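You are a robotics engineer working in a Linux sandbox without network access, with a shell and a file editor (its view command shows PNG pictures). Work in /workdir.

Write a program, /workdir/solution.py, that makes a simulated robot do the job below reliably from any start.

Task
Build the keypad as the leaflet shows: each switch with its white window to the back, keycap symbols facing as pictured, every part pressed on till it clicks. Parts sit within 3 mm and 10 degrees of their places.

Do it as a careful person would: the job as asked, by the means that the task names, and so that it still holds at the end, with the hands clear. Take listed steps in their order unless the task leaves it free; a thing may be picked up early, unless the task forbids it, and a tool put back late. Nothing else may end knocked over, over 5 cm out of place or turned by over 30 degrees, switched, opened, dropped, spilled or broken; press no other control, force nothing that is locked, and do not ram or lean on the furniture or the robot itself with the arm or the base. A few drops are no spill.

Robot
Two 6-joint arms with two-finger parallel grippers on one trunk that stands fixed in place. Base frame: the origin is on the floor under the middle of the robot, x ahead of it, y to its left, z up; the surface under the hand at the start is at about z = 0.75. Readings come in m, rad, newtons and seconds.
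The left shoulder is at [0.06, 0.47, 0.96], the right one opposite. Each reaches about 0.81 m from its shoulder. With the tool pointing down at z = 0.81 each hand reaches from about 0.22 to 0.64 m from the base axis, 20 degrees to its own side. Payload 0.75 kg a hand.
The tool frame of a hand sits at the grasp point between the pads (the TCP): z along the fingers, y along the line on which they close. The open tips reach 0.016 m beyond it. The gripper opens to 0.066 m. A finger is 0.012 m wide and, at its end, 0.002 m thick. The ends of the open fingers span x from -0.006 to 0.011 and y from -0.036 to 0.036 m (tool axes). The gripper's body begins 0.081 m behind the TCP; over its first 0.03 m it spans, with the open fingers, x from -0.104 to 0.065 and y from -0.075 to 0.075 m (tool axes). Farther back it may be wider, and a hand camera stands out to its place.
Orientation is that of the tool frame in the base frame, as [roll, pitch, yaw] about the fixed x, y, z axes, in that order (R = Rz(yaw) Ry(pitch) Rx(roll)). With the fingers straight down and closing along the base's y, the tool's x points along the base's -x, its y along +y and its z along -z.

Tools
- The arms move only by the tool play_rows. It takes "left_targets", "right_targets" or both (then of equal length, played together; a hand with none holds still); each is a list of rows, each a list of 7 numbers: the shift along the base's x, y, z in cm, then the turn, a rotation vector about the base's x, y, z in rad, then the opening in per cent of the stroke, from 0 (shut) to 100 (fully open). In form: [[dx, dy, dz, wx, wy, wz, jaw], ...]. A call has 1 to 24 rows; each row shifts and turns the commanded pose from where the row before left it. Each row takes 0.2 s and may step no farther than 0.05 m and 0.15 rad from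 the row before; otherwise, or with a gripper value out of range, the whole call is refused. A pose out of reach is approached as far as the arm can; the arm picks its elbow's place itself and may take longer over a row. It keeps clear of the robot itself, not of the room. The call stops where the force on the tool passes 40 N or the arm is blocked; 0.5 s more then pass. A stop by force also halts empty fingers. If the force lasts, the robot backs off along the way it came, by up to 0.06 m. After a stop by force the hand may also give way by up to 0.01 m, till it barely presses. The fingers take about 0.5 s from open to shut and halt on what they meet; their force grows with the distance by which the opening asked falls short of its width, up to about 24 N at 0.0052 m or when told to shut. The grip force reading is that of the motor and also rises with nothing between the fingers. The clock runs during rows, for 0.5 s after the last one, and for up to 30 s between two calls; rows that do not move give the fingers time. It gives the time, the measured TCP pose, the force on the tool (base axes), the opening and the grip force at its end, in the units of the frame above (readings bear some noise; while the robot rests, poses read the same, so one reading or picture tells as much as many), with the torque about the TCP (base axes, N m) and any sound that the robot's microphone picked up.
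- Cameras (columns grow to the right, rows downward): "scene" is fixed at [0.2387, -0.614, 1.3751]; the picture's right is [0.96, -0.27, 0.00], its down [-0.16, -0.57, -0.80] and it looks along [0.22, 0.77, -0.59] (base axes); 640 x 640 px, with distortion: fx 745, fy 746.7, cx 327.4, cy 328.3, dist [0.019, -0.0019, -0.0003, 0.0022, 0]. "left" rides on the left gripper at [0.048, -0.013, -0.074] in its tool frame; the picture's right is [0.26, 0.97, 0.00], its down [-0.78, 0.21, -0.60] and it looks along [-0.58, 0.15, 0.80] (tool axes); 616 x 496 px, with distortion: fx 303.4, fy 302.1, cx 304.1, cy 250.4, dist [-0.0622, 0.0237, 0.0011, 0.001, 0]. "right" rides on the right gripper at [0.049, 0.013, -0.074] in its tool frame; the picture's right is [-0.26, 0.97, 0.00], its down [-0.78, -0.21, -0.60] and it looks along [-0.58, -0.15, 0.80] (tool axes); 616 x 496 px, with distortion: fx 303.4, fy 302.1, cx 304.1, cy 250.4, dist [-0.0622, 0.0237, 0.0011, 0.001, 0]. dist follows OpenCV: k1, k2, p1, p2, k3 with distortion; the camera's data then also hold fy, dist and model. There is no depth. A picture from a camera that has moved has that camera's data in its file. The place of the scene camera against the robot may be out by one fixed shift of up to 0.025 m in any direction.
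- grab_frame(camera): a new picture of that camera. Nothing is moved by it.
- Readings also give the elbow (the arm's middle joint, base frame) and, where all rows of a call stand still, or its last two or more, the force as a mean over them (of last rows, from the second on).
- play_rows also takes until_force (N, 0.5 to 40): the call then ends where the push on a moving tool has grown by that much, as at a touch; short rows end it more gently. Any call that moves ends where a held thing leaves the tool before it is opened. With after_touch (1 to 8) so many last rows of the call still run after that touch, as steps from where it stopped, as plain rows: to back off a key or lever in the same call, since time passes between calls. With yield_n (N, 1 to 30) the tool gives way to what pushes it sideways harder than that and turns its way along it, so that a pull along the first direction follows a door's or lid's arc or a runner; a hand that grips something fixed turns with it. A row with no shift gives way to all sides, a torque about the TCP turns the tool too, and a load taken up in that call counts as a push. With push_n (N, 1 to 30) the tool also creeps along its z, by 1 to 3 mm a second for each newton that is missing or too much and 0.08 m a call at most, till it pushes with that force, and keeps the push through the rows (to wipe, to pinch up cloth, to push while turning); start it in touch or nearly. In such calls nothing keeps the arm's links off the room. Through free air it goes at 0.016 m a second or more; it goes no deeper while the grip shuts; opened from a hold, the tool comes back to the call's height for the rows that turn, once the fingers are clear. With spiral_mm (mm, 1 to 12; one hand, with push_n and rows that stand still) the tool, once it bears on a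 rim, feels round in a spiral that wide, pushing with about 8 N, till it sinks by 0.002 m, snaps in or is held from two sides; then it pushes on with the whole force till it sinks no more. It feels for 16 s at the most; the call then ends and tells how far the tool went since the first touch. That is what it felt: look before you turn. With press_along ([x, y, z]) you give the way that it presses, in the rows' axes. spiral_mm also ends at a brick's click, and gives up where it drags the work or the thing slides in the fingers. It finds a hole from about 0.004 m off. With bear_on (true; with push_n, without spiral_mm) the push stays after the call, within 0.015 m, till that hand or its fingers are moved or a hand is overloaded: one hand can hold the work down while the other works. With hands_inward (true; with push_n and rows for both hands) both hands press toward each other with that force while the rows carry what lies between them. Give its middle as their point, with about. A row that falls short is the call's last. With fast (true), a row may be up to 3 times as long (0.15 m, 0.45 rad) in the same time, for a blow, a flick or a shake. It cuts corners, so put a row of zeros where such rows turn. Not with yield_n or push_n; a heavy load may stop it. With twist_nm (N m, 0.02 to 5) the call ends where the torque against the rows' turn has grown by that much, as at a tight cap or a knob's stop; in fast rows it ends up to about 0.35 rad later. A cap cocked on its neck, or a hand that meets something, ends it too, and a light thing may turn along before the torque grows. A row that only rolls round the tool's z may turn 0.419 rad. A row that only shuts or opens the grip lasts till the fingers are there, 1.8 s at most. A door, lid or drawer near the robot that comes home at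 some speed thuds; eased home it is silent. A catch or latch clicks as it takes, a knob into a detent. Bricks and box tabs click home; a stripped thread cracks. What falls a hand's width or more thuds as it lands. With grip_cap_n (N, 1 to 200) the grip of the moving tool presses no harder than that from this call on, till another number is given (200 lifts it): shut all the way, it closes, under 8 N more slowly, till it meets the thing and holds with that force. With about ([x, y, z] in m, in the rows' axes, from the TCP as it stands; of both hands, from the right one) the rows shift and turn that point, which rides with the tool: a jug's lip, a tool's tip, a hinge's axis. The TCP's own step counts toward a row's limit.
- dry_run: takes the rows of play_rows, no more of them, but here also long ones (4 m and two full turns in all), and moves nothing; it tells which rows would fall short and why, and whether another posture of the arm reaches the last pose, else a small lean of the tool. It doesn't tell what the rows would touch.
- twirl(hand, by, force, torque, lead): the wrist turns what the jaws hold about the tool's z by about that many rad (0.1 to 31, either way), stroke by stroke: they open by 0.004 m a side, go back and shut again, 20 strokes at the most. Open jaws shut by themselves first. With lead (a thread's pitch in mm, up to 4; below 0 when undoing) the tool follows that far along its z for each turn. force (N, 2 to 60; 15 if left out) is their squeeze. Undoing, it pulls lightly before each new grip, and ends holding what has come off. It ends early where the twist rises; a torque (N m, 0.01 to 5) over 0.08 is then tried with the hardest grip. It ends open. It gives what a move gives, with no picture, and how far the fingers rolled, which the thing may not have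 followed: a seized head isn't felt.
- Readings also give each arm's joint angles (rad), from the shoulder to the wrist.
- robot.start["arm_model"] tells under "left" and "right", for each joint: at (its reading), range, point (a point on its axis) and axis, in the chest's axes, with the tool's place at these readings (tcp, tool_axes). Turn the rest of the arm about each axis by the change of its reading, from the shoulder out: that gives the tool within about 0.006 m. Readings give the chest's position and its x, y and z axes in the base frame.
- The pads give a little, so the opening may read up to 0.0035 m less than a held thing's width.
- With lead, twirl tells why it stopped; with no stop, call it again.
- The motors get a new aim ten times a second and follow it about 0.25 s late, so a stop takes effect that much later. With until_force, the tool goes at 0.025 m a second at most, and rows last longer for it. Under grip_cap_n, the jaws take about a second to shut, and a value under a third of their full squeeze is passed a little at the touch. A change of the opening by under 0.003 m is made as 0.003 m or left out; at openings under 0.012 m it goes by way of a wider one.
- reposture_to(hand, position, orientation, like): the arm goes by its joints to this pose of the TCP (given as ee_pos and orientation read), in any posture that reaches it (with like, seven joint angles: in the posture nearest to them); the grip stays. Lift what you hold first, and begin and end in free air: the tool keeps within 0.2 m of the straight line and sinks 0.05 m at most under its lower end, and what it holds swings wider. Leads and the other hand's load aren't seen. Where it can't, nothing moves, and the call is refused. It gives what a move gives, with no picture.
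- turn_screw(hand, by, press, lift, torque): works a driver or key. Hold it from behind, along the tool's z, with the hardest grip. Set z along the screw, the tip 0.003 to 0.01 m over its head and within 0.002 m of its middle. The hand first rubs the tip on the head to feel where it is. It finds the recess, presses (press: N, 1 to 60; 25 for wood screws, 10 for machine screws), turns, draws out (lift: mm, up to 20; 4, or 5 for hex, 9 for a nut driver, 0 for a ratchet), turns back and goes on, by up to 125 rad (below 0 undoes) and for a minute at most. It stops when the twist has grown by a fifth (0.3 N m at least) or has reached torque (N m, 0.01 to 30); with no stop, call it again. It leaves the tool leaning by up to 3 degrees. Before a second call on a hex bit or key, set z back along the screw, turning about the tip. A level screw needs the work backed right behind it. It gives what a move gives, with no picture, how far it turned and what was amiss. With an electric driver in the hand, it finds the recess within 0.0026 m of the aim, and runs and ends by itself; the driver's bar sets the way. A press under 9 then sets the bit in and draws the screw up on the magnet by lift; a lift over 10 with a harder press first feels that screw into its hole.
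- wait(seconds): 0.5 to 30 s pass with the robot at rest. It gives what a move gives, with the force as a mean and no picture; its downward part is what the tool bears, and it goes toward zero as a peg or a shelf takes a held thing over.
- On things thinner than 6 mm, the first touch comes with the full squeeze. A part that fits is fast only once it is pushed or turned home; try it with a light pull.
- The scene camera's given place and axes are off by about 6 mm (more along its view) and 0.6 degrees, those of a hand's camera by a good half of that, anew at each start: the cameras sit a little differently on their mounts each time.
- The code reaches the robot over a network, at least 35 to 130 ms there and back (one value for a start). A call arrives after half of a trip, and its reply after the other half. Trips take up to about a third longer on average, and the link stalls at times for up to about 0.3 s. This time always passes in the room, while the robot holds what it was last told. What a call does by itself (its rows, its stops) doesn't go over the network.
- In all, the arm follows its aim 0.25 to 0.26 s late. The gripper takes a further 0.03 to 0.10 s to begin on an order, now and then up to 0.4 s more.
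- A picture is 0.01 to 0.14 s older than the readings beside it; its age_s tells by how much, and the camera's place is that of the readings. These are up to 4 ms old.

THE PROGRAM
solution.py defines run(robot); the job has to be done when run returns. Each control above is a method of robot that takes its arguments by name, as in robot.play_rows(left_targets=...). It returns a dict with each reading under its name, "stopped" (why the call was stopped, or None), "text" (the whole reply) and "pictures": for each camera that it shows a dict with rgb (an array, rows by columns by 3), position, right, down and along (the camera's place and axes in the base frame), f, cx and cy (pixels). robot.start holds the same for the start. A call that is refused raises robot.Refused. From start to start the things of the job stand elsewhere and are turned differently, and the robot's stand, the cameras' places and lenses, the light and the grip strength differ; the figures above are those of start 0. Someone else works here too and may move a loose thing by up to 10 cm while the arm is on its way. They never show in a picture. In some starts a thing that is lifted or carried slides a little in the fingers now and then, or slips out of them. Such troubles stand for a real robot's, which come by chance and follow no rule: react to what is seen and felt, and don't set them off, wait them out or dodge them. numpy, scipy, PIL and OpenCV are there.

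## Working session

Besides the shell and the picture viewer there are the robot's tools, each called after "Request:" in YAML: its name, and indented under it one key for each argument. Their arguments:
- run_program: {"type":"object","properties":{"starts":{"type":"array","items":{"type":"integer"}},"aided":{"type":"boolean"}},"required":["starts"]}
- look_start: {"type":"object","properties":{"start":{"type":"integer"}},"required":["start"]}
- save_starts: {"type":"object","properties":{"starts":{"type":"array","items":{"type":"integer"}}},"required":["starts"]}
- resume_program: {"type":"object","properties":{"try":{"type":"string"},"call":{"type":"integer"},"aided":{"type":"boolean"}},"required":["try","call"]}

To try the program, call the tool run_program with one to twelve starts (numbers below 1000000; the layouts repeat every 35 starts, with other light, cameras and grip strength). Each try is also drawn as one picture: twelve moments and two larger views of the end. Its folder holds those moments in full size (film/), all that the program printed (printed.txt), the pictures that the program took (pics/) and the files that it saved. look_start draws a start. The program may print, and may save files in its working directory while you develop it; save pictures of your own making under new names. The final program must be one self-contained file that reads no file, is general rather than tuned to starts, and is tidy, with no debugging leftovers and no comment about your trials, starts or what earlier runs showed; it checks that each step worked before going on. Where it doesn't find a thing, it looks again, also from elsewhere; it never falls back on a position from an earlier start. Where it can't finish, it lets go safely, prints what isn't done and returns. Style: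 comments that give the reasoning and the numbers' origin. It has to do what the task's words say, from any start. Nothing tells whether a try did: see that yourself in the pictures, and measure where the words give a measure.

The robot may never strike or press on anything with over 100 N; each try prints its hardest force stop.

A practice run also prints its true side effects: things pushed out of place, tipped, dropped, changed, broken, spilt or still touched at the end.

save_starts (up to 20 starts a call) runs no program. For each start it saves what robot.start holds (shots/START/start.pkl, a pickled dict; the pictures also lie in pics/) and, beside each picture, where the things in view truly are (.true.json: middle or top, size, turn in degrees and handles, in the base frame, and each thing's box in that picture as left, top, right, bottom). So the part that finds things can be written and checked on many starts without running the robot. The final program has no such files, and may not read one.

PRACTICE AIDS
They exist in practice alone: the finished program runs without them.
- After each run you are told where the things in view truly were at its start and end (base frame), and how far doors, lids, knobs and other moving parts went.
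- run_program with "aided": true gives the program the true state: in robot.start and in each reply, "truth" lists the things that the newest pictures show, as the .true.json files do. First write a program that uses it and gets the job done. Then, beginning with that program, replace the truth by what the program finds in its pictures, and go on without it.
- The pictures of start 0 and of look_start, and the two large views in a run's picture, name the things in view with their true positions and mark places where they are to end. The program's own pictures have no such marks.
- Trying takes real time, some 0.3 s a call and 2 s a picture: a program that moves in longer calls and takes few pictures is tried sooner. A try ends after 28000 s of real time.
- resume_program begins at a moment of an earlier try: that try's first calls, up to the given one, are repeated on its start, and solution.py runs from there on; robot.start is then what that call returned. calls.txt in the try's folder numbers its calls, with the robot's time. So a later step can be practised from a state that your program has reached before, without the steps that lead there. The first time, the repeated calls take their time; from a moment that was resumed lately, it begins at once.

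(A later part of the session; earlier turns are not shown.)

Request:
run_program:
  starts: [62,141,146,147,148,149]
  aided: true

```text
start 62: the program ran to its end; ended at 804 s after 503 calls; force stops 0; side effects: none; picture: runs/046_start62/film.png
truly, at the start (base frame, m): keypad case middle [0.507, -0.224, 0.767], turned 9.0 degrees; blue key switch middle [0.365, -0.038, 0.759], turned 13.0 degrees; orange key switch middle [0.322, 0.144, 0.759], turned 85.0 degrees; purple key switch middle [0.471, 0.112, 0.759], turned -34.0 degrees; yellow keycap middle [0.639, -0.122, 0.755], turned 158.0 degrees; green keycap middle [0.449, 0.049, 0.755], turned 48.0 degrees; red keycap middle [0.412, 0.102, 0.755], turned 38.0 degrees; volume knob middle [0.447, -0.028, 0.758], turned -44.0 degrees; fuse middle [0.457, -0.303, 0.77], turned -90.0 degrees; fuse cap middle [0.457, -0.355, 0.78], turned -90.0 degrees; preamp valve middle [0.527, -0.303, 0.789], turned -90.0 degrees; keycap rack middle [0.449, -0.12, 0.755], turned -90.0 degrees; preamp valve middle [0.527, -0.355, 0.789], turned -90.0 degrees; pilot lamp lens middle [0.457, -0.407, 0.778], turned -90.0 degrees; power valve middle [0.599, -0.303, 0.8], turned -90.0 degrees; preamp valve middle [0.527, -0.407, 0.789], turned -90.0 degrees
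truly, at the end (base frame, m): keypad case middle [0.506, -0.224, 0.767], turned 8.0 degrees; blue key switch middle [0.468, -0.23, 0.773], turned 8.0 degrees; orange key switch middle [0.487, -0.227, 0.773], turned 9.0 degrees; purple key switch middle [0.506, -0.224, 0.773], turned 8.0 degrees; yellow keycap middle [0.468, -0.23, 0.784], turned 9.0 degrees; green keycap middle [0.487, -0.227, 0.784], turned 9.0 degrees; red keycap middle [0.506, -0.224, 0.784], turned 8.0 degrees; volume knob middle [0.541, -0.219, 0.782], turned 15.0 degrees; yellow power lead middle [0.283, 0.497, 0.752]; red patch lead middle [0.385, 0.497, 0.754]; pilot lamp lens middle [0.457, -0.407, 0.778], turned -90.0 degrees; fuse cap middle [0.457, -0.355, 0.78], turned -90.0 degrees; preamp valve middle [0.527, -0.407, 0.789], turned -90.0 degrees; amplifier chassis middle [0.517, -0.64, 0.815], turned -90.0 degrees; preamp valve middle [0.527, -0.355, 0.789], turned -90.0 degrees; fuse middle [0.457, -0.303, 0.77], turned -90.0 degrees
Setback: the orange switch is no longer there
The keypad is built.

start 141: the program ran to its end; ended at 656 s after 451 calls; force stops 0; side effects: none; picture: runs/046_start141/film.png
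truly, at the start (base frame, m): keypad case middle [0.427, 0.09, 0.767], turned -56.0 degrees; blue key switch middle [0.315, 0.241, 0.759], turned 41.0 degrees; orange key switch middle [0.311, 0.006, 0.759], turned 63.0 degrees; purple key switch middle [0.318, 0.354, 0.759], turned 168.0 degrees; yellow keycap middle [0.549, -0.026, 0.755], turned -25.0 degrees; green keycap middle [0.508, 0.235, 0.76], turned -83.0 degrees; red keycap middle [0.467, -0.149, 0.755], turned -68.0 degrees; volume knob middle [0.36, 0.244, 0.767], turned 172.0 degrees; switch rack middle [0.429, 0.241, 0.755], turned -105.0 degrees; keycap rack middle [0.449, -0.07, 0.755], turned -90.0 degrees; fuse middle [0.457, -0.253, 0.77], turned -90.0 degrees; leaflet middle [0.677, 0.183, 0.883], turned -89.0 degrees; preamp valve middle [0.527, -0.253, 0.789], turned -90.0 degrees; preamp valve middle [0.527, -0.305, 0.789], turned -90.0 degrees; pilot lamp lens middle [0.457, -0.357, 0.778], turned -90.0 degrees; power valve middle [0.599, -0.253, 0.8], turned -90.0 degrees
truly, at the end (base frame, m): keypad case middle [0.263, 0.102, 0.767], turned -102.0 degrees; yellow keycap middle [0.271, 0.139, 0.784], turned -102.0 degrees; green keycap middle [0.267, 0.121, 0.784], turned -103.0 degrees; red keycap middle [0.263, 0.102, 0.784], turned -102.0 degrees; volume knob middle [0.255, 0.067, 0.782], turned 94.0 degrees; yellow power lead middle [0.283, 0.547, 0.752]; red patch lead middle [0.385, 0.547, 0.754]; amplifier chassis middle [0.517, -0.59, 0.815], turned -90.0 degrees; fuse cap middle [0.457, -0.305, 0.78], turned -90.0 degrees; pedalboard middle [0.52, 0.72, 0.797], turned -90.0 degrees; fuse middle [0.457, -0.253, 0.77], turned -90.0 degrees; switch rack middle [0.429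, 0.241, 0.755], turned -105.0 degrees; valve rack middle [0.527, -0.305, 0.76], turned -90.0 degrees; preamp valve middle [0.527, -0.253, 0.789], turned -90.0 degrees; power valve middle [0.599, -0.253, 0.8], turned -90.0 degrees
Setback: the orange switch does not go in
Setback: the purple switch is no longer there
The keypad is built.

start 146: the program ran to its end; ended at 659 s after 439 calls; force stops 5, the hardest at 40 N; side effects: none; picture: runs/046_start146/film.png
truly, at the start (base frame, m): keypad case middle [0.432, 0.068, 0.767], turned 71.0 degrees; blue key switch middle [0.562, 0.142, 0.759], turned 41.0 degrees; orange key switch middle [0.348, 0.042, 0.759], turned -42.0 degrees; purple key switch middle [0.546, 0.319, 0.759], turned -31.0 degrees; yellow keycap middle [0.581, -0.113, 0.755], turned -151.0 degrees; green keycap middle [0.306, -0.021, 0.755], turned 167.0 degrees; red keycap middle [0.564, -0.042, 0.755], turned -100.0 degrees; volume knob middle [0.538, 0.043, 0.758], turned -92.0 degrees; keycap rack middle [0.449, -0.12, 0.755], turned -90.0 degrees; switch rack middle [0.449, 0.2, 0.755], turned -90.0 degrees; fuse middle [0.457, -0.303, 0.77], turned -90.0 degrees; preamp valve middle [0.527, -0.303, 0.789], turned -90.0 degrees; preamp valve middle [0.527, -0.355, 0.789], turned -90.0 degrees; power valve middle [0.599, -0.303, 0.8], turned -90.0 degrees; valve rack middle [0.527, -0.355, 0.76], turned -90.0 degrees; rectifier valve middle [0.599, -0.355, 0.804], turned -90.0 degrees
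truly, at the end (base frame, m): keypad case middle [0.438, 0.358, 0.767], turned -150.0 degrees; purple key switch middle [0.437, 0.358, 0.773], turned -150.0 degrees; yellow keycap middle [0.47, 0.377, 0.784], turned -150.0 degrees; green keycap middle [0.454, 0.367, 0.784], turned -150.0 degrees; red keycap middle [0.437, 0.358, 0.784], turned -150.0 degrees; volume knob middle [0.406, 0.34, 0.782], turned 104.0 degrees; yellow power lead middle [0.283, 0.497, 0.752]; red patch lead middle [0.385, 0.497, 0.754]; jack plug middle [0.355, 0.589, 0.757], turned 0.0 degrees; power plug middle [0.313, 0.612, 0.755], turned 0.0 degrees; power plug middle [0.253, 0.612, 0.755], turned 0.0 degrees; jack plug middle [0.415, 0.589, 0.757], turned 0.0 degrees; pilot lamp lens middle [0.457, -0.407, 0.778], turned -90.0 degrees; preamp valve middle [0.527, -0.407, 0.789], turned -90.0 degrees; amplifier chassis middle [0.517, -0.64, 0.815], turned -90.0 degrees; fuse middle [0.457, -0.303, 0.77], turned -90.0 degrees
Setback: stopped in row 4 (left hand): the force on the tool passed its limit at 40 N (the readings are from after the stop); the commanded pose is now the measured one
Setback: the fingers do not get to the yellow cap
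Setback: stopped in row 2 (right hand): the force on the tool passed its limit at 40 N (the readings are from after the stop); the commanded pose is now the measured one
While recovering: stopped in row 4 (right hand): the force on the tool passed its limit at 40 N (the readings are from after the stop); the commanded pose is now the measured one
While recovering: stopped in row 4 (right hand): the force on the tool passed its limit at 40 N (the readings are from after the stop); the commanded pose is now the measured one
While recovering: stopped in row 5 (right hand): the force on the tool passed its limit at 40 N (the readings are from after the stop); the commanded pose is now the measured one
Setback: stopped in row 3 (right hand): the held thing left the tool; the commanded pose is now the measured one
The keypad is built.

start 147: the program ran to its end; ended at 1296 s after 947 calls; force stops 0; side effects: none; picture: runs/046_start147/film.png
truly, at the start (base frame, m): keypad case middle [0.444, 0.088, 0.767], turned -19.0 degrees; blue key switch middle [0.279, 0.114, 0.759], turned -115.0 degrees; orange key switch middle [0.237, 0.126, 0.759], turned 78.0 degrees; purple key switch middle [0.494, 0.231, 0.759], turned -40.0 degrees; yellow keycap middle [0.43, -0.105, 0.764], turned -121.0 degrees; green keycap middle [0.347, 0.119, 0.755], turned 22.0 degrees; red keycap middle [0.477, -0.019, 0.764], turned 112.0 degrees; volume knob middle [0.288, 0.053, 0.758], turned -121.0 degrees; switch rack middle [0.399, 0.25, 0.755], turned -90.0 degrees; keycap rack middle [0.434, -0.056, 0.755], turned -82.0 degrees; fuse middle [0.407, -0.253, 0.77], turned -90.0 degrees; preamp valve middle [0.477, -0.253, 0.789], turned -90.0 degrees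; fuse cap middle [0.407, -0.305, 0.78], turned -90.0 degrees; preamp valve middle [0.477, -0.305, 0.789], turned -90.0 degrees; leaflet middle [0.636, 0.056, 0.883], turned -92.0 degrees; power valve middle [0.549, -0.253, 0.8], turned -90.0 degrees
truly, at the end (base frame, m): keypad case middle [0.284, -0.061, 0.767], turned 110.0 degrees; purple key switch middle [0.284, -0.061, 0.773], turned 110.0 degrees; yellow keycap middle [0.297, -0.097, 0.784], turned 110.0 degrees; green keycap middle [0.291, -0.079, 0.784], turned 110.0 degrees; red keycap middle [0.284, -0.061, 0.784], turned 110.0 degrees; volume knob middle [0.272, -0.027, 0.782], turned -84.0 degrees; yellow power lead middle [0.233, 0.547, 0.752]; pilot lamp lens middle [0.407, -0.357, 0.778], turned -90.0 degrees; amplifier chassis middle [0.467, -0.59, 0.815], turned -90.0 degrees; preamp valve middle [0.477, -0.357, 0.789], turned -90.0 degrees; fuse cap middle [0.407, -0.305, 0.78], turned -90.0 degrees; preamp valve middle [0.477, -0.305, 0.789], turned -90.0 degrees; pedalboard middle [0.47, 0.72, 0.797], turned -90.0 degrees; power valve middle [0.549, -0.357, 0.8], turned -90.0 degrees; fuse middle [0.407, -0.253, 0.77], turned -90.0 degrees; valve rack middle [0.477, -0.305, 0.76], turned -90.0 degrees
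Setback: the case does not get down to the table
Setback: a finger lands on something beside the blue switch
Setback: a finger lands on something beside the purple switch
Setback: the green cap does not come to hand
Setback: stopped in row 3 (right hand): the held thing left the tool; the commanded pose is now the measured one
Setback: the green cap is no longer there
Setback: a finger lands on something beside the green cap
The keypad is built.

start 148: the program ran to its end; ended at 726 s after 515 calls; force stops 0; side effects: none; picture: runs/046_start148/film.png
truly, at the start (base frame, m): keypad case middle [0.482, 0.019, 0.767], turned -56.0 degrees; blue key switch middle [0.46, -0.089, 0.759], turned 22.0 degrees; orange key switch middle [0.336, 0.247, 0.759], turned -166.0 degrees; purple key switch middle [0.47, 0.257, 0.758], turned -15.0 degrees; yellow keycap middle [0.508, -0.159, 0.764], turned 62.0 degrees; green keycap middle [0.372, -0.092, 0.755], turned -93.0 degrees; red keycap middle [0.497, -0.246, 0.755], turned -167.0 degrees; volume knob middle [0.548, -0.085, 0.758], turned 118.0 degrees; switch rack middle [0.482, 0.196, 0.755], turned -95.0 degrees; keycap rack middle [0.449, -0.17, 0.755], turned -90.0 degrees; fuse middle [0.457, -0.353, 0.77], turned -90.0 degrees; preamp valve middle [0.527, -0.353, 0.789], turned -90.0 degrees; red patch lead middle [0.385, 0.447, 0.754]; power valve middle [0.599, -0.353, 0.8], turned -90.0 degrees; yellow power lead middle [0.283, 0.447, 0.752]; pilot lamp lens middle [0.457, -0.457, 0.778], turned -90.0 degrees
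truly, at the end (base frame, m): keypad case middle [0.307, -0.168, 0.767], turned -79.0 degrees; blue key switch middle [0.3, -0.13, 0.773], turned -79.0 degrees; orange key switch middle [0.303, -0.149, 0.773], turned -79.0 degrees; purple key switch middle [0.307, -0.168, 0.773], turned -79.0 degrees; yellow keycap middle [0.3, -0.13, 0.784], turned -79.0 degrees; green keycap middle [0.303, -0.149, 0.784], turned -79.0 degrees; red keycap middle [0.307, -0.168, 0.784], turned -79.0 degrees; volume knob middle [0.314, -0.203, 0.782], turned 28.0 degrees; jack plug middle [0.355, 0.539, 0.757], turned 0.0 degrees; power plug middle [0.313, 0.562, 0.755], turned 0.0 degrees; yellow power lead middle [0.283, 0.447, 0.752]; power plug middle [0.253, 0.562, 0.755], turned 0.0 degrees; pilot lamp lens middle [0.457, -0.457, 0.778], turned -90.0 degrees; red patch lead middle [0.385, 0.447, 0.754]; jack plug middle [0.415, 0.539, 0.757], turned 0.0 degrees; fuse cap middle [0.457, -0.405, 0.78], turned -90.0 degrees
Setback: stopped in row 8 (left hand): the held thing left the tool; the commanded pose is now the measured one
Setback: the purple switch has turned in the fingers
The keypad is built.

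start 149: the program ran to its end; ended at 740 s after 463 calls; force stops 2, the hardest at 44 N; side effects: pad cap is still touched; picture: runs/046_start149/film.png
truly, at the start (base frame, m): keypad case middle [0.509, 0.14, 0.767], turned -90.0 degrees; blue key switch middle [0.589, 0.007, 0.759], turned 91.0 degrees; orange key switch middle [0.577, 0.194, 0.759], turned -173.0 degrees; purple key switch middle [0.616, 0.059, 0.759], turned -38.0 degrees; yellow keycap middle [0.389, 0.106, 0.755], turned 157.0 degrees; green keycap middle [0.609, 0.114, 0.755], turned 125.0 degrees; red keycap middle [0.386, -0.068, 0.76], turned 48.0 degrees; volume knob middle [0.604, -0.073, 0.758], turned 93.0 degrees; switch rack middle [0.499, 0.3, 0.755], turned -90.0 degrees; keycap rack middle [0.451, -0.006, 0.755], turned -83.0 degrees; fuse middle [0.507, -0.203, 0.77], turned -90.0 degrees; fuse cap middle [0.507, -0.255, 0.78], turned -90.0 degrees; preamp valve middle [0.577, -0.203, 0.789], turned -90.0 degrees; leaflet middle [0.752, 0.131, 0.883], turned -87.0 degrees; pilot lamp lens middle [0.507, -0.307, 0.778], turned -90.0 degrees; preamp valve middle [0.577, -0.255, 0.789], turned -90.0 degrees
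truly, at the end (base frame, m): keypad case middle [0.274, 0.093, 0.767], turned 86.0 degrees; orange key switch middle [0.273, 0.074, 0.773], turned 86.0 degrees; purple key switch middle [0.274, 0.093, 0.773], turned 86.0 degrees; yellow keycap middle [0.272, 0.055, 0.784], turned 87.0 degrees; green keycap middle [0.421, 0.05, 1.004], turned 72.0 degrees; red keycap middle [0.386, -0.068, 0.76], turned 48.0 degrees; volume knob middle [0.604, -0.073, 0.758], turned 93.0 degrees; keycap rack middle [0.451, -0.006, 0.755], turned -83.0 degrees; amplifier chassis middle [0.567, -0.54, 0.815], turned -90.0 degrees; fuse middle [0.507, -0.203, 0.77], turned -90.0 degrees; switch rack middle [0.499, 0.3, 0.755], turned -90.0 degrees; pilot lamp lens middle [0.507, -0.307, 0.778], turned -90.0 degrees; preamp valve middle [0.577, -0.203, 0.789], turned -90.0 degrees; leaflet middle [0.752, 0.131, 0.883], turned -87.0 degrees; fuse cap middle [0.507, -0.255, 0.78], turned -90.0 degrees; power valve middle [0.649, -0.203, 0.8], turned -90.0 degrees
Setback: the orange switch is no longer there
Setback: the orange switch lies otherwise than it seemed
Setback: stopped in row 6 (left hand): the held thing left the tool; the commanded pose is now the measured one
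Setback: out of reach
Setback: the green cap does not get down to the table
While recovering: the green cap does not get down to the table
While recovering: stopped in row 5 (left hand): the force on the tool passed its limit at 40 N (the readings are from after the stop); the commanded pose is now the measured one
While recovering: the green cap does not get down to the table
While recovering: stopped in row 5 (left hand): the force on the tool passed its limit at 44 N (the readings are from after the stop); the commanded pose is now the measured one
Setback: out of reach
CRASH if lean > 0 else 35) * DEG] if thing.pose.tilt > 125 * DEG else [lean]
                                                       ^^^^^^^^^^^^^^^
AttributeError: 'NoneType' object has no attribute 'tilt'
```

```bash
cd /workdir && grep -n "SETBACK" runs/046_start149/out.txt | cut -c1-70; awk '/SETBACK stopped in row 6/{f=1} f' runs/046_start149/trace.txt | grep -v "track case" | sed -E 's/ +/ /g; s/\[ /[/g; s/^[0-9]+s //; s/ aim-q \[[^]]*\]//' | cut -c1-150 | head -64
```

```text
52:194s v30 SETBACK the orange switch is no longer there
63:244s v37 SETBACK the orange switch lies otherwise than it seemed
152:490s v74 SETBACK stopped in row 6 (left hand): the held thing left
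156:519s v80 SETBACK out of reach
165:598s v94 SETBACK the green cap does not get down to the table
172:738s v119 SETBACK out of reach
v74 SETBACK stopped in row 6 (left hand): the held thing left the tool; the commanded pose is now the measured one
 # l 1 [0. 0. 0.] -> [344.9 172.9 819. ] F [0.9 -2.1 -1.3] w 0.0 
 # l 2 [0. 0. 0.] -> [344.7 173.3 819.1] F [-0.6 1. -0.2] w 10.1 
 # l 6 [0.2 -0.3 47.1] -> [342.8 175.3 857.2] F [0.6 0.3 -5.1] w 10.1 
 # l 8 [-104.3 -71.4 13. ] -> [241.9 103.5 875.4] F [-2. 3.9 -2.7] w 66.1 
v75 spot case 0.6 [284. 114.1 772.1] y89 T0 ERR [10. 21.1 0.1] y3 T0
 # l 7 [82.4 67.2 2.1] -> [323.7 166.2 880.1] F [5. -6.9 -0.4] w 66.1 
v76 spot green cap 0.0 none
 # l 24 [49.1 12.6 23.5] -> [375.6 179.7 905.4] F [-7.9 5.4 0. ] w 66.1 
 # l 3 [0.5 0.1 3.7] -> [376.5 179.8 907.2] F [-5.8 3.7 -1.8] w 66.1 
v77 spot green cap 0.0 none
 # l 24 [-26.9 85.3 64.2] -> [344.6 263.8 968.2] F [8. -4.8 0.1] w 66.1 
 # l 1 [0. 0. 0.] -> [344.5 263.9 968.2] F [7.3 -4.6 0.8] w 66.1 
 # l 7 [91.1 -6.9 -2.6] -> [442.5 256. 971.7] F [7. -3.2 2.3] w 66.1 
 # l 11 [-10.2 -199.8 1.4] -> [431.8 59.2 971.5] F [-9.5 14.3 -4.8] w 66.1 
v80 SETBACK out of reach
 # l 1 [-0.3 0.5 0.9] -> [431.8 59.1 972.4] F [-9.4 12.2 -4.1] w 66.1 
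 # l 2 [0. 0. 0.] -> [431.9 59. 972.5] F [-9.9 11.7 -4. ] w 66.1 
 # l 6 [-2.7 1.2 38.6] -> [432.1 59.5 1011.2] F [-11.9 13. -5.6] w 66.1 
 # l 12 [-182.9 56.4 -131.8] -> [244.6 118.6 876.2] F [5.8 -8.9 -0.7] w 66.1 
v81 spot case 0.64 [284.1 113.6 772.1] y90 T0 ERR [10.1 20.6 0.1] y4 T0
 # l 11 [60.8 182.9 93.8] -> [301.1 297.6 972.6] F [6.1 -5.3 -0.4] w 66.1 
 # l 7 [92.4 -6.5 -5.4] -> [400. 289.7 970.6] F [6.1 -4.3 2. ] w 66.1 
 # l 11 [-9.9 -199.5 2.4] -> [387.8 93.8 973.3] F [-7.3 9.4 -3.3] w 66.1 
 # l 6 [-72.5 -33.9 0.4] -> [311.2 61.6 969.6] F [-7.3 13. -3.7] w 66.1 
 # l 6 [-56.4 28. 0.7] -> [254.6 88.7 962.6] F [8.1 -11.1 0.5] w 66.1 
 # l 22 [42.2 413.6 31.2] -> [301.6 499.9 1006.5] F [5.8 1.1 2. ] w 66.1 
 # r 12 [5.1 221.1 -34.3] -> [299.7 -282.7 970.3] F [-4.6 -4.6 -2.8] w 66.1 
 # r 7 [92.8 9.9 8.5] -> [400.4 -265.9 971.3] F [5.1 3.6 2.5] w 66.1 
 # r 11 [-10.4 197.5 1.8] -> [389.7 -72.3 967.5] F [-4.3 -6.9 -1.5] w 66.1 
 # r 6 [-73.6 33.3 -2.8] -> [312.5 -40.4 969.4] F [-5.1 -9.5 -3.2] w 66.1 
 # r 6 [-57.3 -28.5 -5.4] -> [253.7 -67.8 964.8] F [4.1 8.5 0.4] w 66.1 
v91 survey leaflet 0.674 greenC:13 redC:24,23 knob:31,41,75 case:19,479,403
 # r 23 [42.7 -434.3 36.8] -> [299.6 -497.2 1006.4] F [5.9 0.9 1.4] w 66.1 
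 # l 14 [70.9 -219.8 -182.5] -> [365.1 283.3 822.8] F [-6.7 5.4 0.6] w 66.1 
v92 spot green cap 1.58 [389.1 285.6 756.7] y39 T180 ERR [2.1 11.6 1.7] y61 T180
v92 ferry green cap 8.0 left y-109/l-35 -> [440. 170. 750.] y30/l50
 # l 19 [8.6 -26. -41.4] -> [383.5 268.4 786.4] F [-3.1 4. 2.5] w 45.1 
v93 track green cap 1.73 [393.3 292.5 764. ] y87 T180 ERR [6.3 18.5 9. ] y109 T180
 # l 3 [9.9 22.6 -14.4] -> [394.2 285.2 773.7] F [-0.2 -0.8 3.2] w 45.1 
v94 track green cap 1.84 [393.9 292. 762.5] y102 T179 ERR [6.9 18. 7.5] y124 T180
 # l 1 [-1.7 2.8 -1.9] -> [392.9 287.8 771.6] F [0.3 -2.6 3.6] w 45.1 
 # l 2 [2. 4.9 -7.6] -> [393.4 293.2 764.9] F [1.1 -1.2 2.8] w 33.0 
 # l 2 [2.9 0.1 -1.7] -> [396.3 294.8 762.1] F [0. -0.9 2.8] w 33.0 
 # l 2 [0. 0. 0.] -> [395.9 295.4 761.7] F [-2.3 1.3 2.7] w 17.1 
v94 gripped green cap 17.1 [1.3 -0.5 -0.1]
 # l 3 [-1.2 -0.2 35.5] -> [394.4 297.4 790. ] F [5.3 -5.2 -5.3] w 17.1 
 # l 22 [40.1 -122.9 -9.5] -> [442.3 173. 792. ] F [-4.6 6.2 4.3] w 17.1 
 # l 3 [-2.3 -3.6 -26.9] -> [440.3 170.2 770.2] F [-7.9 10.7 11.7] w 17.1 
 # l 5 [1.2 1.8 -12.3] -> [442.3 169.6 770. ] F [-13.8 13.9 26.3] w 17.1 
v94 set down green cap [1.8 -0.7 15. ] [-13.8 13.9 26.3] 94.46
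v94 SETBACK the green cap does not get down to the table
 # l 1 [1.1 -0.7 16. ] -> [442.7 169. 770.2] F [-2.5 2.6 5.8] w 17.1 
 # l 4 [-0.3 0.4 28.4] -> [441.9 169.2 787.3] F [5.3 -6.5 -6.6] w 17.1 
 # l 10 [63.2 59. 79.2] -> [491.3 219. 861.7] F [-10.2 5.9 -0.8] w 17.1 
 # l 24 [-106.7 -52.9 -82.3] -> [380.5 158.5 788.7] F [-4.5 2.3 3.3] w 17.1 
 # l 1 [0. 0. 0.] -> [380.8 158.5 788. ] F [-4.8 1.7 3.8] w 17.1 
 # l 3 [0.6 1.4 -24. ] -> [379.8 157.6 770.5] F [-8. 4.9 12.1] w 17.1 
 # l 5 [-1.4 0.6 -12.3] -> [380.8 157.5 770.6] F [-16.4 12.4 29. ] w 17.1 
v95 set down green cap [1.1 -2. 15.6] [-16.4 12.4 29. ] 94.52
 # l 1 [0.5 -1.9 16.7] -> [380.8 156.6 770.5] F [-1.4 1.5 5.9] w 17.1 
 # l 4 [-1.1 -0.4 27.9] -> [380.7 158. 788.7] F [8.7 -3.5 -5.6] w 17.1 
 # l 10 [-21.3 116.8 70. ] -> [366.8 286.5 859. ] F [4.6 -2. -1. ] w 17.1 
 # l 24 [35.9 -62.3 -81.9] -> [409.6 229.6 789.3] F [-3.4 5.7 3.9] w 17.1 
```

```bash
cd /workdir; wc -l src/*; cat src/i_plan*
```

```text
      0 src/__pycache__
     91 src/a_geometry.py
    157 src/b_arm.py
    120 src/c_shapes.py
    241 src/d_vision.py
     54 src/e_hand.py
    292 src/f_parts.py
    144 src/g_robot.py
    220 src/h_table.py
      8 src/header.txt
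    235 src/i_plan.py
    554 src/j_job.py
   2116 total
from g_robot import *  #DEV
from h_table import *  #DEV
# ---------------------------------------------------------------- planning

# Corners of the hand behind its fingers (mm): the fingers' rail, the housing on one
# side, the camera on the other, and the wrist.
HULL = MM * np.vstack([ring(70, 150, -90), ring(70, 150, -127), ring(70, 75, -90),
                       ring(50, 56, -97, x=-81), ring(50, 56, -150, x=-81),
                       ring(28, 66, -90, x=49), ring(70, 70, -216)])
# Balls on the hand (centre and radius, mm) that the robot holds off a crosswise edge of
# its own body at this x and z; fitted to what dry_run tells.
BALLS = MM * np.array([[0, 0, -195, 101], [8, -6, -44, 125], [-109, 0, -137, 80],
                       [-5, 58, -65, 97], [-5, -58, -65, 97]])
BODY_EDGE = (0.1, 0.817)
# Between these distances from its shoulder an arm holds a position to a millimetre.
STEADY = (0.38, 0.51)
# Leans at which the hand's body still clears a bare table.
LEANS = np.array([-35, -27, -15, 0, 15, 27, 35, 42, 50]) * DEG
# How far beyond a thing's origin the fingertips go. On a switch they take the flange:
# higher up it squirts out, lower down they meet the case before it is in.
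DEPTH = {"switch": 2.2 * MM, "cap": 1.5 * MM, "knob": 2.5 * MM, "case": 13 * MM}
# A grasp begins with a look from this far back.
STANDOFF = 0.04


class Trouble(Exception):
    """A step did not come out as it should."""


def lifted(pose, height):
    return pose.moved(max(TABLE + height - pose.p[2], 0) * UP)


def backed(pose, distance):
    return pose.moved(-distance * pose.R[:, 2])


class Planner:
    """Chooses poses and ways for the hands. Costs are in units of one small risk."""

    def __init__(self):
        self.table = self.case = self.builder = None
        self.loose, self.shunned = [], []

    def case_height(self, points):
        """The height over the table, at these points, of the case with all on it."""
        if self.case.pose is None:
            return np.zeros(len(points))
        x, y, _ = np.abs(self.case.pose.inv()(points)).T
        return np.select([(x < 0.052) & (y < 0.014), (x < 0.063) & (y < 0.03)], [0.042, 0.024])

    def risk(self, hand, pose, slack=None):
        """The cost of a pose: for the body in things, and joints near their ends."""
        slack = hand.room(pose) if slack is None else slack
        points = pose(HULL)
        height = 0.026
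        if self.table is not None:
            height = np.maximum(self.table.at(self.table.height, points), self.case_height(points))
        sunk = (TABLE + height - points[:, 2]).max()
        gaps = (pose(BALLS[:, :3])[:, ::2] - BODY_EDGE).clip(0)
        trunk = (BALLS[:, 3] + 0.006 - np.hypot(*gaps.T)).max()
        return (max(sunk, 0) / 0.005 + max(trunk, 0) / 0.002 + 5 * max(0.12 - slack, 0)
                + 100 * (slack < 0))

    def way(self, hand, goal):
        """Poses that lead to goal: up, across and down, drawn back from the leaflet
        and stood upright where the straight way would brush something."""
        def clear_of_all(pose):
            place = np.r_[min(pose.p[0], 0.36), pose.p[1], max(pose.p[2], TABLE + 0.14)]
            place[:2] += (hand.shoulder - place)[:2] * max(1 - 0.46 / hand.span(place), 0)
            return Pose(place, rot(swing(pose.R[:, 2], -UP)) @ pose.R)

        def cost(way):
            postures = hand.way(way)
            return 0.01 * len(postures) + max(
                self.risk(hand, hand.truly(hand.forward(q)), hand.slack(q) + 0.04) for q in postures)

        height = 0.065 if norm(goal.minus(hand.pose)[:2]) > 0.02 else 0.0
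        first, last = lifted(hand.pose, height), lifted(goal, height)
        detours = [[], [clear_of_all(first)], [clear_of_all(last)],
                   [clear_of_all(first), clear_of_all(last)]]
        return min(([first, *detour, last, goal] for detour in detours), key=cost)

    def vantage(self, hand, place, distance, anew):
        """The cost and pose for looking at place from about that distance; if anew, from
        another side than now. The line of sight passes between the fingertips, or over
        what they hold."""
        options = []
        for yaw, lean, extra in itertools.product(np.arange(-180, 180, 20) * DEG,
                                                  np.array([-12, 0, 15, 30]) * DEG,
                                                  (0, 0.05, 0.1, 0.2)):
            R = pointing(yaw, lean)
            ray = R @ [-0.15 if hand.held else -0.4, 0.1 * hand.sign, 0.92]
            pose = Pose(place - ray / norm(ray) * (distance + extra) - R @ hand.camera.p, R)
            # The open fingers, with 3 cm to spare, stay clear of what stands round the table.
            beside = self.table.at(self.table.around, pose.p + disc(130, 0, sides=8) * MM).max()
            options.append((self.risk(hand, pose) + max(TABLE + beside - pose.p[2], 0) / 0.005
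                            + 25 * extra + 2 * lean ** 2
                            + (-0.4 if anew else 0.1) * norm(pose.minus(hand.pose)[3:]), pose))
        return min(options, key=lambda option: option[0])

    @staticmethod
    def hold(thing, R):
        """The fingertips' pose on the thing; their lower corner stays off its floor."""
        # A part on its side is taller, and its distance is judged less well.
        depth = DEPTH[thing.kind] + 3 * MM * (abs(thing.pose.R[2, 2]) < 0.5)
        place = thing.pose.p + depth * R[:, 2]
        if thing.kind != "case" and abs(thing.pose.R[2, 2]) > 0.97:
            # A leaning pad meets a low part with its lower corner only. That has to be at
            # the part's middle, or the part is squeezed out forward.
            place[:2] += 4.5 * MM * R[:2, 2]
        place[2] = max(place[2], thing.floor(thing.pose) + 1.5 * MM + 5 * MM * abs(R[2, 0]))
        return Pose(place, R)

    def grasp_risk(self, hand, thing, pose):
        """Also counts the fingers on a neighbour, and lines on which a grasp has failed."""
        section = [finger_section(side, thing.width + 12 * MM, back)
                   for side in (1, -1) for back in (0, 12)]
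        points = pose(np.vstack(section) * MM)
        crowded = sum(np.linalg.norm(points - other.pose.p, axis=1).min() < 0.014
                      for other in self.loose if other is not thing and other.pose is not None)
        if thing is not self.case:
            crowded += np.any(TABLE + self.case_height(points) > points[:, 2] + 3 * MM)
        if pose.p[2] < TABLE + 0.011:
            # Racks are 9 mm high. One under both fingers is one that the thing stands on.
            on_rack = self.table.at(self.table.racks, points).reshape(2, -1).mean(1)
            crowded += 3.5 * min(2 * np.ptp(on_rack), 1)
        alike = np.array([line @ pose.R[:, 1] for line in thing.missed])
        return (max(self.risk(hand, pose), self.risk(hand, backed(pose, STANDOFF)))
                + 4 * crowded + (alike ** 8 * (2 + 0.5 * alike)).sum())

    def final_grasp(self, part, limit):
        """Tool axes with which the builder can take the part straight to its seat, or None
        if that costs over limit. The fingers close from front to back, where the neighbours leave room."""
        hand = self.builder
        if part.pose.tilt > 45 * DEG:
            return None
        axes = part.pose.R if part.pose.tilt > 10 * DEG else rot_z(part.pose.yaw)
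        turns = np.arange(0, 360, 30 if part.kind == "knob" else 180) * DEG
        poses = [self.hold(part, axes @ pointing(turn)) for turn in turns]
        # A nearly straight arm finds the depth of the grasp too coarsely.
        costs = [self.grasp_risk(hand, part, pose) + 9 * (hand.joints(pose)[2] < 0.85) for pose in poses]
        choice = np.argmin([cost + 0.1 * abs(hand.joints(pose)[5]) + 2 * abs(pose.R[2, 1])
                            for cost, pose in zip(costs, poses)])
        return poses[choice].R if costs[choice] < limit else None

    def bench_cost(self, hand, case):
        """What speaks against hand building on the case there, with either grasp."""
        seats = case(np.array([[KEY_X[0] * MM, 0, 0], [SHAFT_X * MM, 0, 0]]))
        span = hand.span(seats)
        return (max(self.risk(hand, Pose(seat, pointing(case.yaw + turn)))
                    for seat in seats for turn in (0, np.pi))
                + max(span.max() - STEADY[1], STEADY[0] - span.min(), 0) / 0.015)

    def spots(self, thing):
        """Bare places for the thing in the builder's steady reach, as (cost, pose)."""
        table, hand = self.table, self.builder
        points = table.points[::5, ::5][table.room[::5, ::5] > 0.02]
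        span = hand.span(points)
        cost = (np.maximum(span - STEADY[1] + 0.01, STEADY[0] - span).clip(0) / 0.02
                + (points[:, 0] - table.leaflet + 0.14).clip(0) / 0.01
                + (0.255 - points[:, 0]).clip(0) / 0.01
                + sum(4 * (np.linalg.norm(points - place, axis=1) < 0.06) for place in self.shunned))
        gap = np.linalg.norm((points - self.case.pose.p)[:, :2], axis=1)
        if thing is self.case:
            outline = np.vstack([ring(120, 54, 0), ring(60, 54, 0), ring(0, 74, 0), ring(120, 0, 0),
                                 ring(60, 0, 0), ring(0, 30, 0)]) * MM
            yaws = np.arange(0, 180, 15) * DEG
            room = np.array([table.at(table.room, points[:, None] + outline @ rot_z(yaw).T).min(1)
                             for yaw in yaws])
            cost = cost + gap + (0.025 - room).clip(0) / 0.01 + 50 * (room < 0.008)
        else:
            yaws = [0.0]
            cost = (cost + gap + (0.045 - table.at(table.room, points)).clip(0) / 0.008
                    + (0.11 - gap).clip(0) / 0.01 + (0.3 - points[:, 0]).clip(0) / 0.02)[None]
        chosen = []
        for k, i in zip(*np.unravel_index(np.argsort(cost, axis=None)[:4000], cost.shape)):
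            if len(chosen) < 24 and cost[k, i] < 50 and all(
                    norm(points[i] - pose.p) + 0.04 * abs(np.sin(yaws[k] - pose.yaw)) > 0.03
                    for _, pose in chosen):
                chosen.append((cost[k, i], Pose(points[i], rot_z(yaws[k]))))
        if thing is self.case:
            chosen = [(cost + self.bench_cost(hand, pose.moved(CASE_HEIGHT * UP)), pose)
                      for cost, pose in chosen]
        return chosen

    def berth(self, hand, thing, spots, lean):
        """The cost, place and tool axes for setting the thing down with that lean. One
        that lies on its head has to be taken once more there, leaning the other way."""
        leans = [lean, (-27 if lean > 0 else 35) * DEG] if thing.pose.tilt > 125 * DEG else [lean]
        options = [(np.inf, None, None)]
        for cost, spot in sorted(spots, key=lambda option: option[0]):
            if cost < min(option[0] for option in options):
                turns = np.arange(0, 360, 180 if thing is self.case else 30) * DEG
                for turn in turns:
                    poses = [Pose(spot.p + 0.006 * UP, pointing(spot.yaw + turn, each)) for each in leans]
                    options.append((cost + max(self.risk(hand, pose) for pose in poses)
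                                    + 0.05 * abs(hand.joints(poses[0])[5]), spot.p, poses[0].R))
        return min(options, key=lambda option: option[0])

    @staticmethod
    def tilt_cost(thing, tilt):
        """A cap or knob that is set down askew falls upright; a switch may stay leaning.
        Of a thing that lies on its head, one turn can only bring it on to its side."""
        allowed = {"case": 15, "switch": 15, "cap": 35, "knob": 30}[thing.kind] * DEG
        return min((tilt / allowed) ** 2, 4 + 4 * tilt)

    def ferry(self, hands, thing):
        """The cheapest way to take the thing to a bare place and stand it upright, as
        (cost, hand, tool axes for taking it, place, tool axes there)."""
        spots, pose = self.spots(thing), thing.pose
        # A part on its side can also be held end to end, though not stood up that way.
        lying = thing is not self.case and abs(pose.R[2, 2]) < 0.5
        faces = pose.R[:, 1:2] if thing is self.case else pose.R[:, :2 + lying]
        if thing.kind == "knob" and lying:
            faces = np.c_[np.cross(UP, pose.R[:, 2]), pose.R[:, 2]]
        square = [np.arctan2(face[1], face[0]) + k * np.pi / 2
                  for face in faces.T for k in (1, -1) if abs(face[2]) < 0.8]
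        askew = [0] if thing is self.case else [0, -15, 15, -30, 30, 45]
        options = []
        for hand in hands:
            berths = {lean: self.berth(hand, thing, spots, lean) for lean in LEANS}
            for yaw, off, lean in itertools.product(square, np.array(askew) * DEG, LEANS):
                R = pointing(yaw + off, lean)
                skew = np.arccos(min(np.abs(R[:, 1] @ faces).max(), 1))
                if thing.kind == "knob":
                    skew = min(skew, np.arcsin(min(abs(pose.R[:, 2] @ R[:, 1]), 1)))
                cost = (self.grasp_risk(hand, thing, self.hold(thing, R)) + (skew / 0.35) ** 2
                        + lean ** 2 + 0.3 * (hand is not self.builder))
                for berth_cost, place, final in berths.values():
                    if place is not None:
                        tilt = Pose(R=final @ R.T @ pose.R).tilt
                        options.append((cost + berth_cost + self.tilt_cost(thing, tilt),
                                        hand, R, place, final))
        return min(options, key=lambda option: option[0], default=(np.inf,) * 5)wc: src/__pycache__: Is a directory
```

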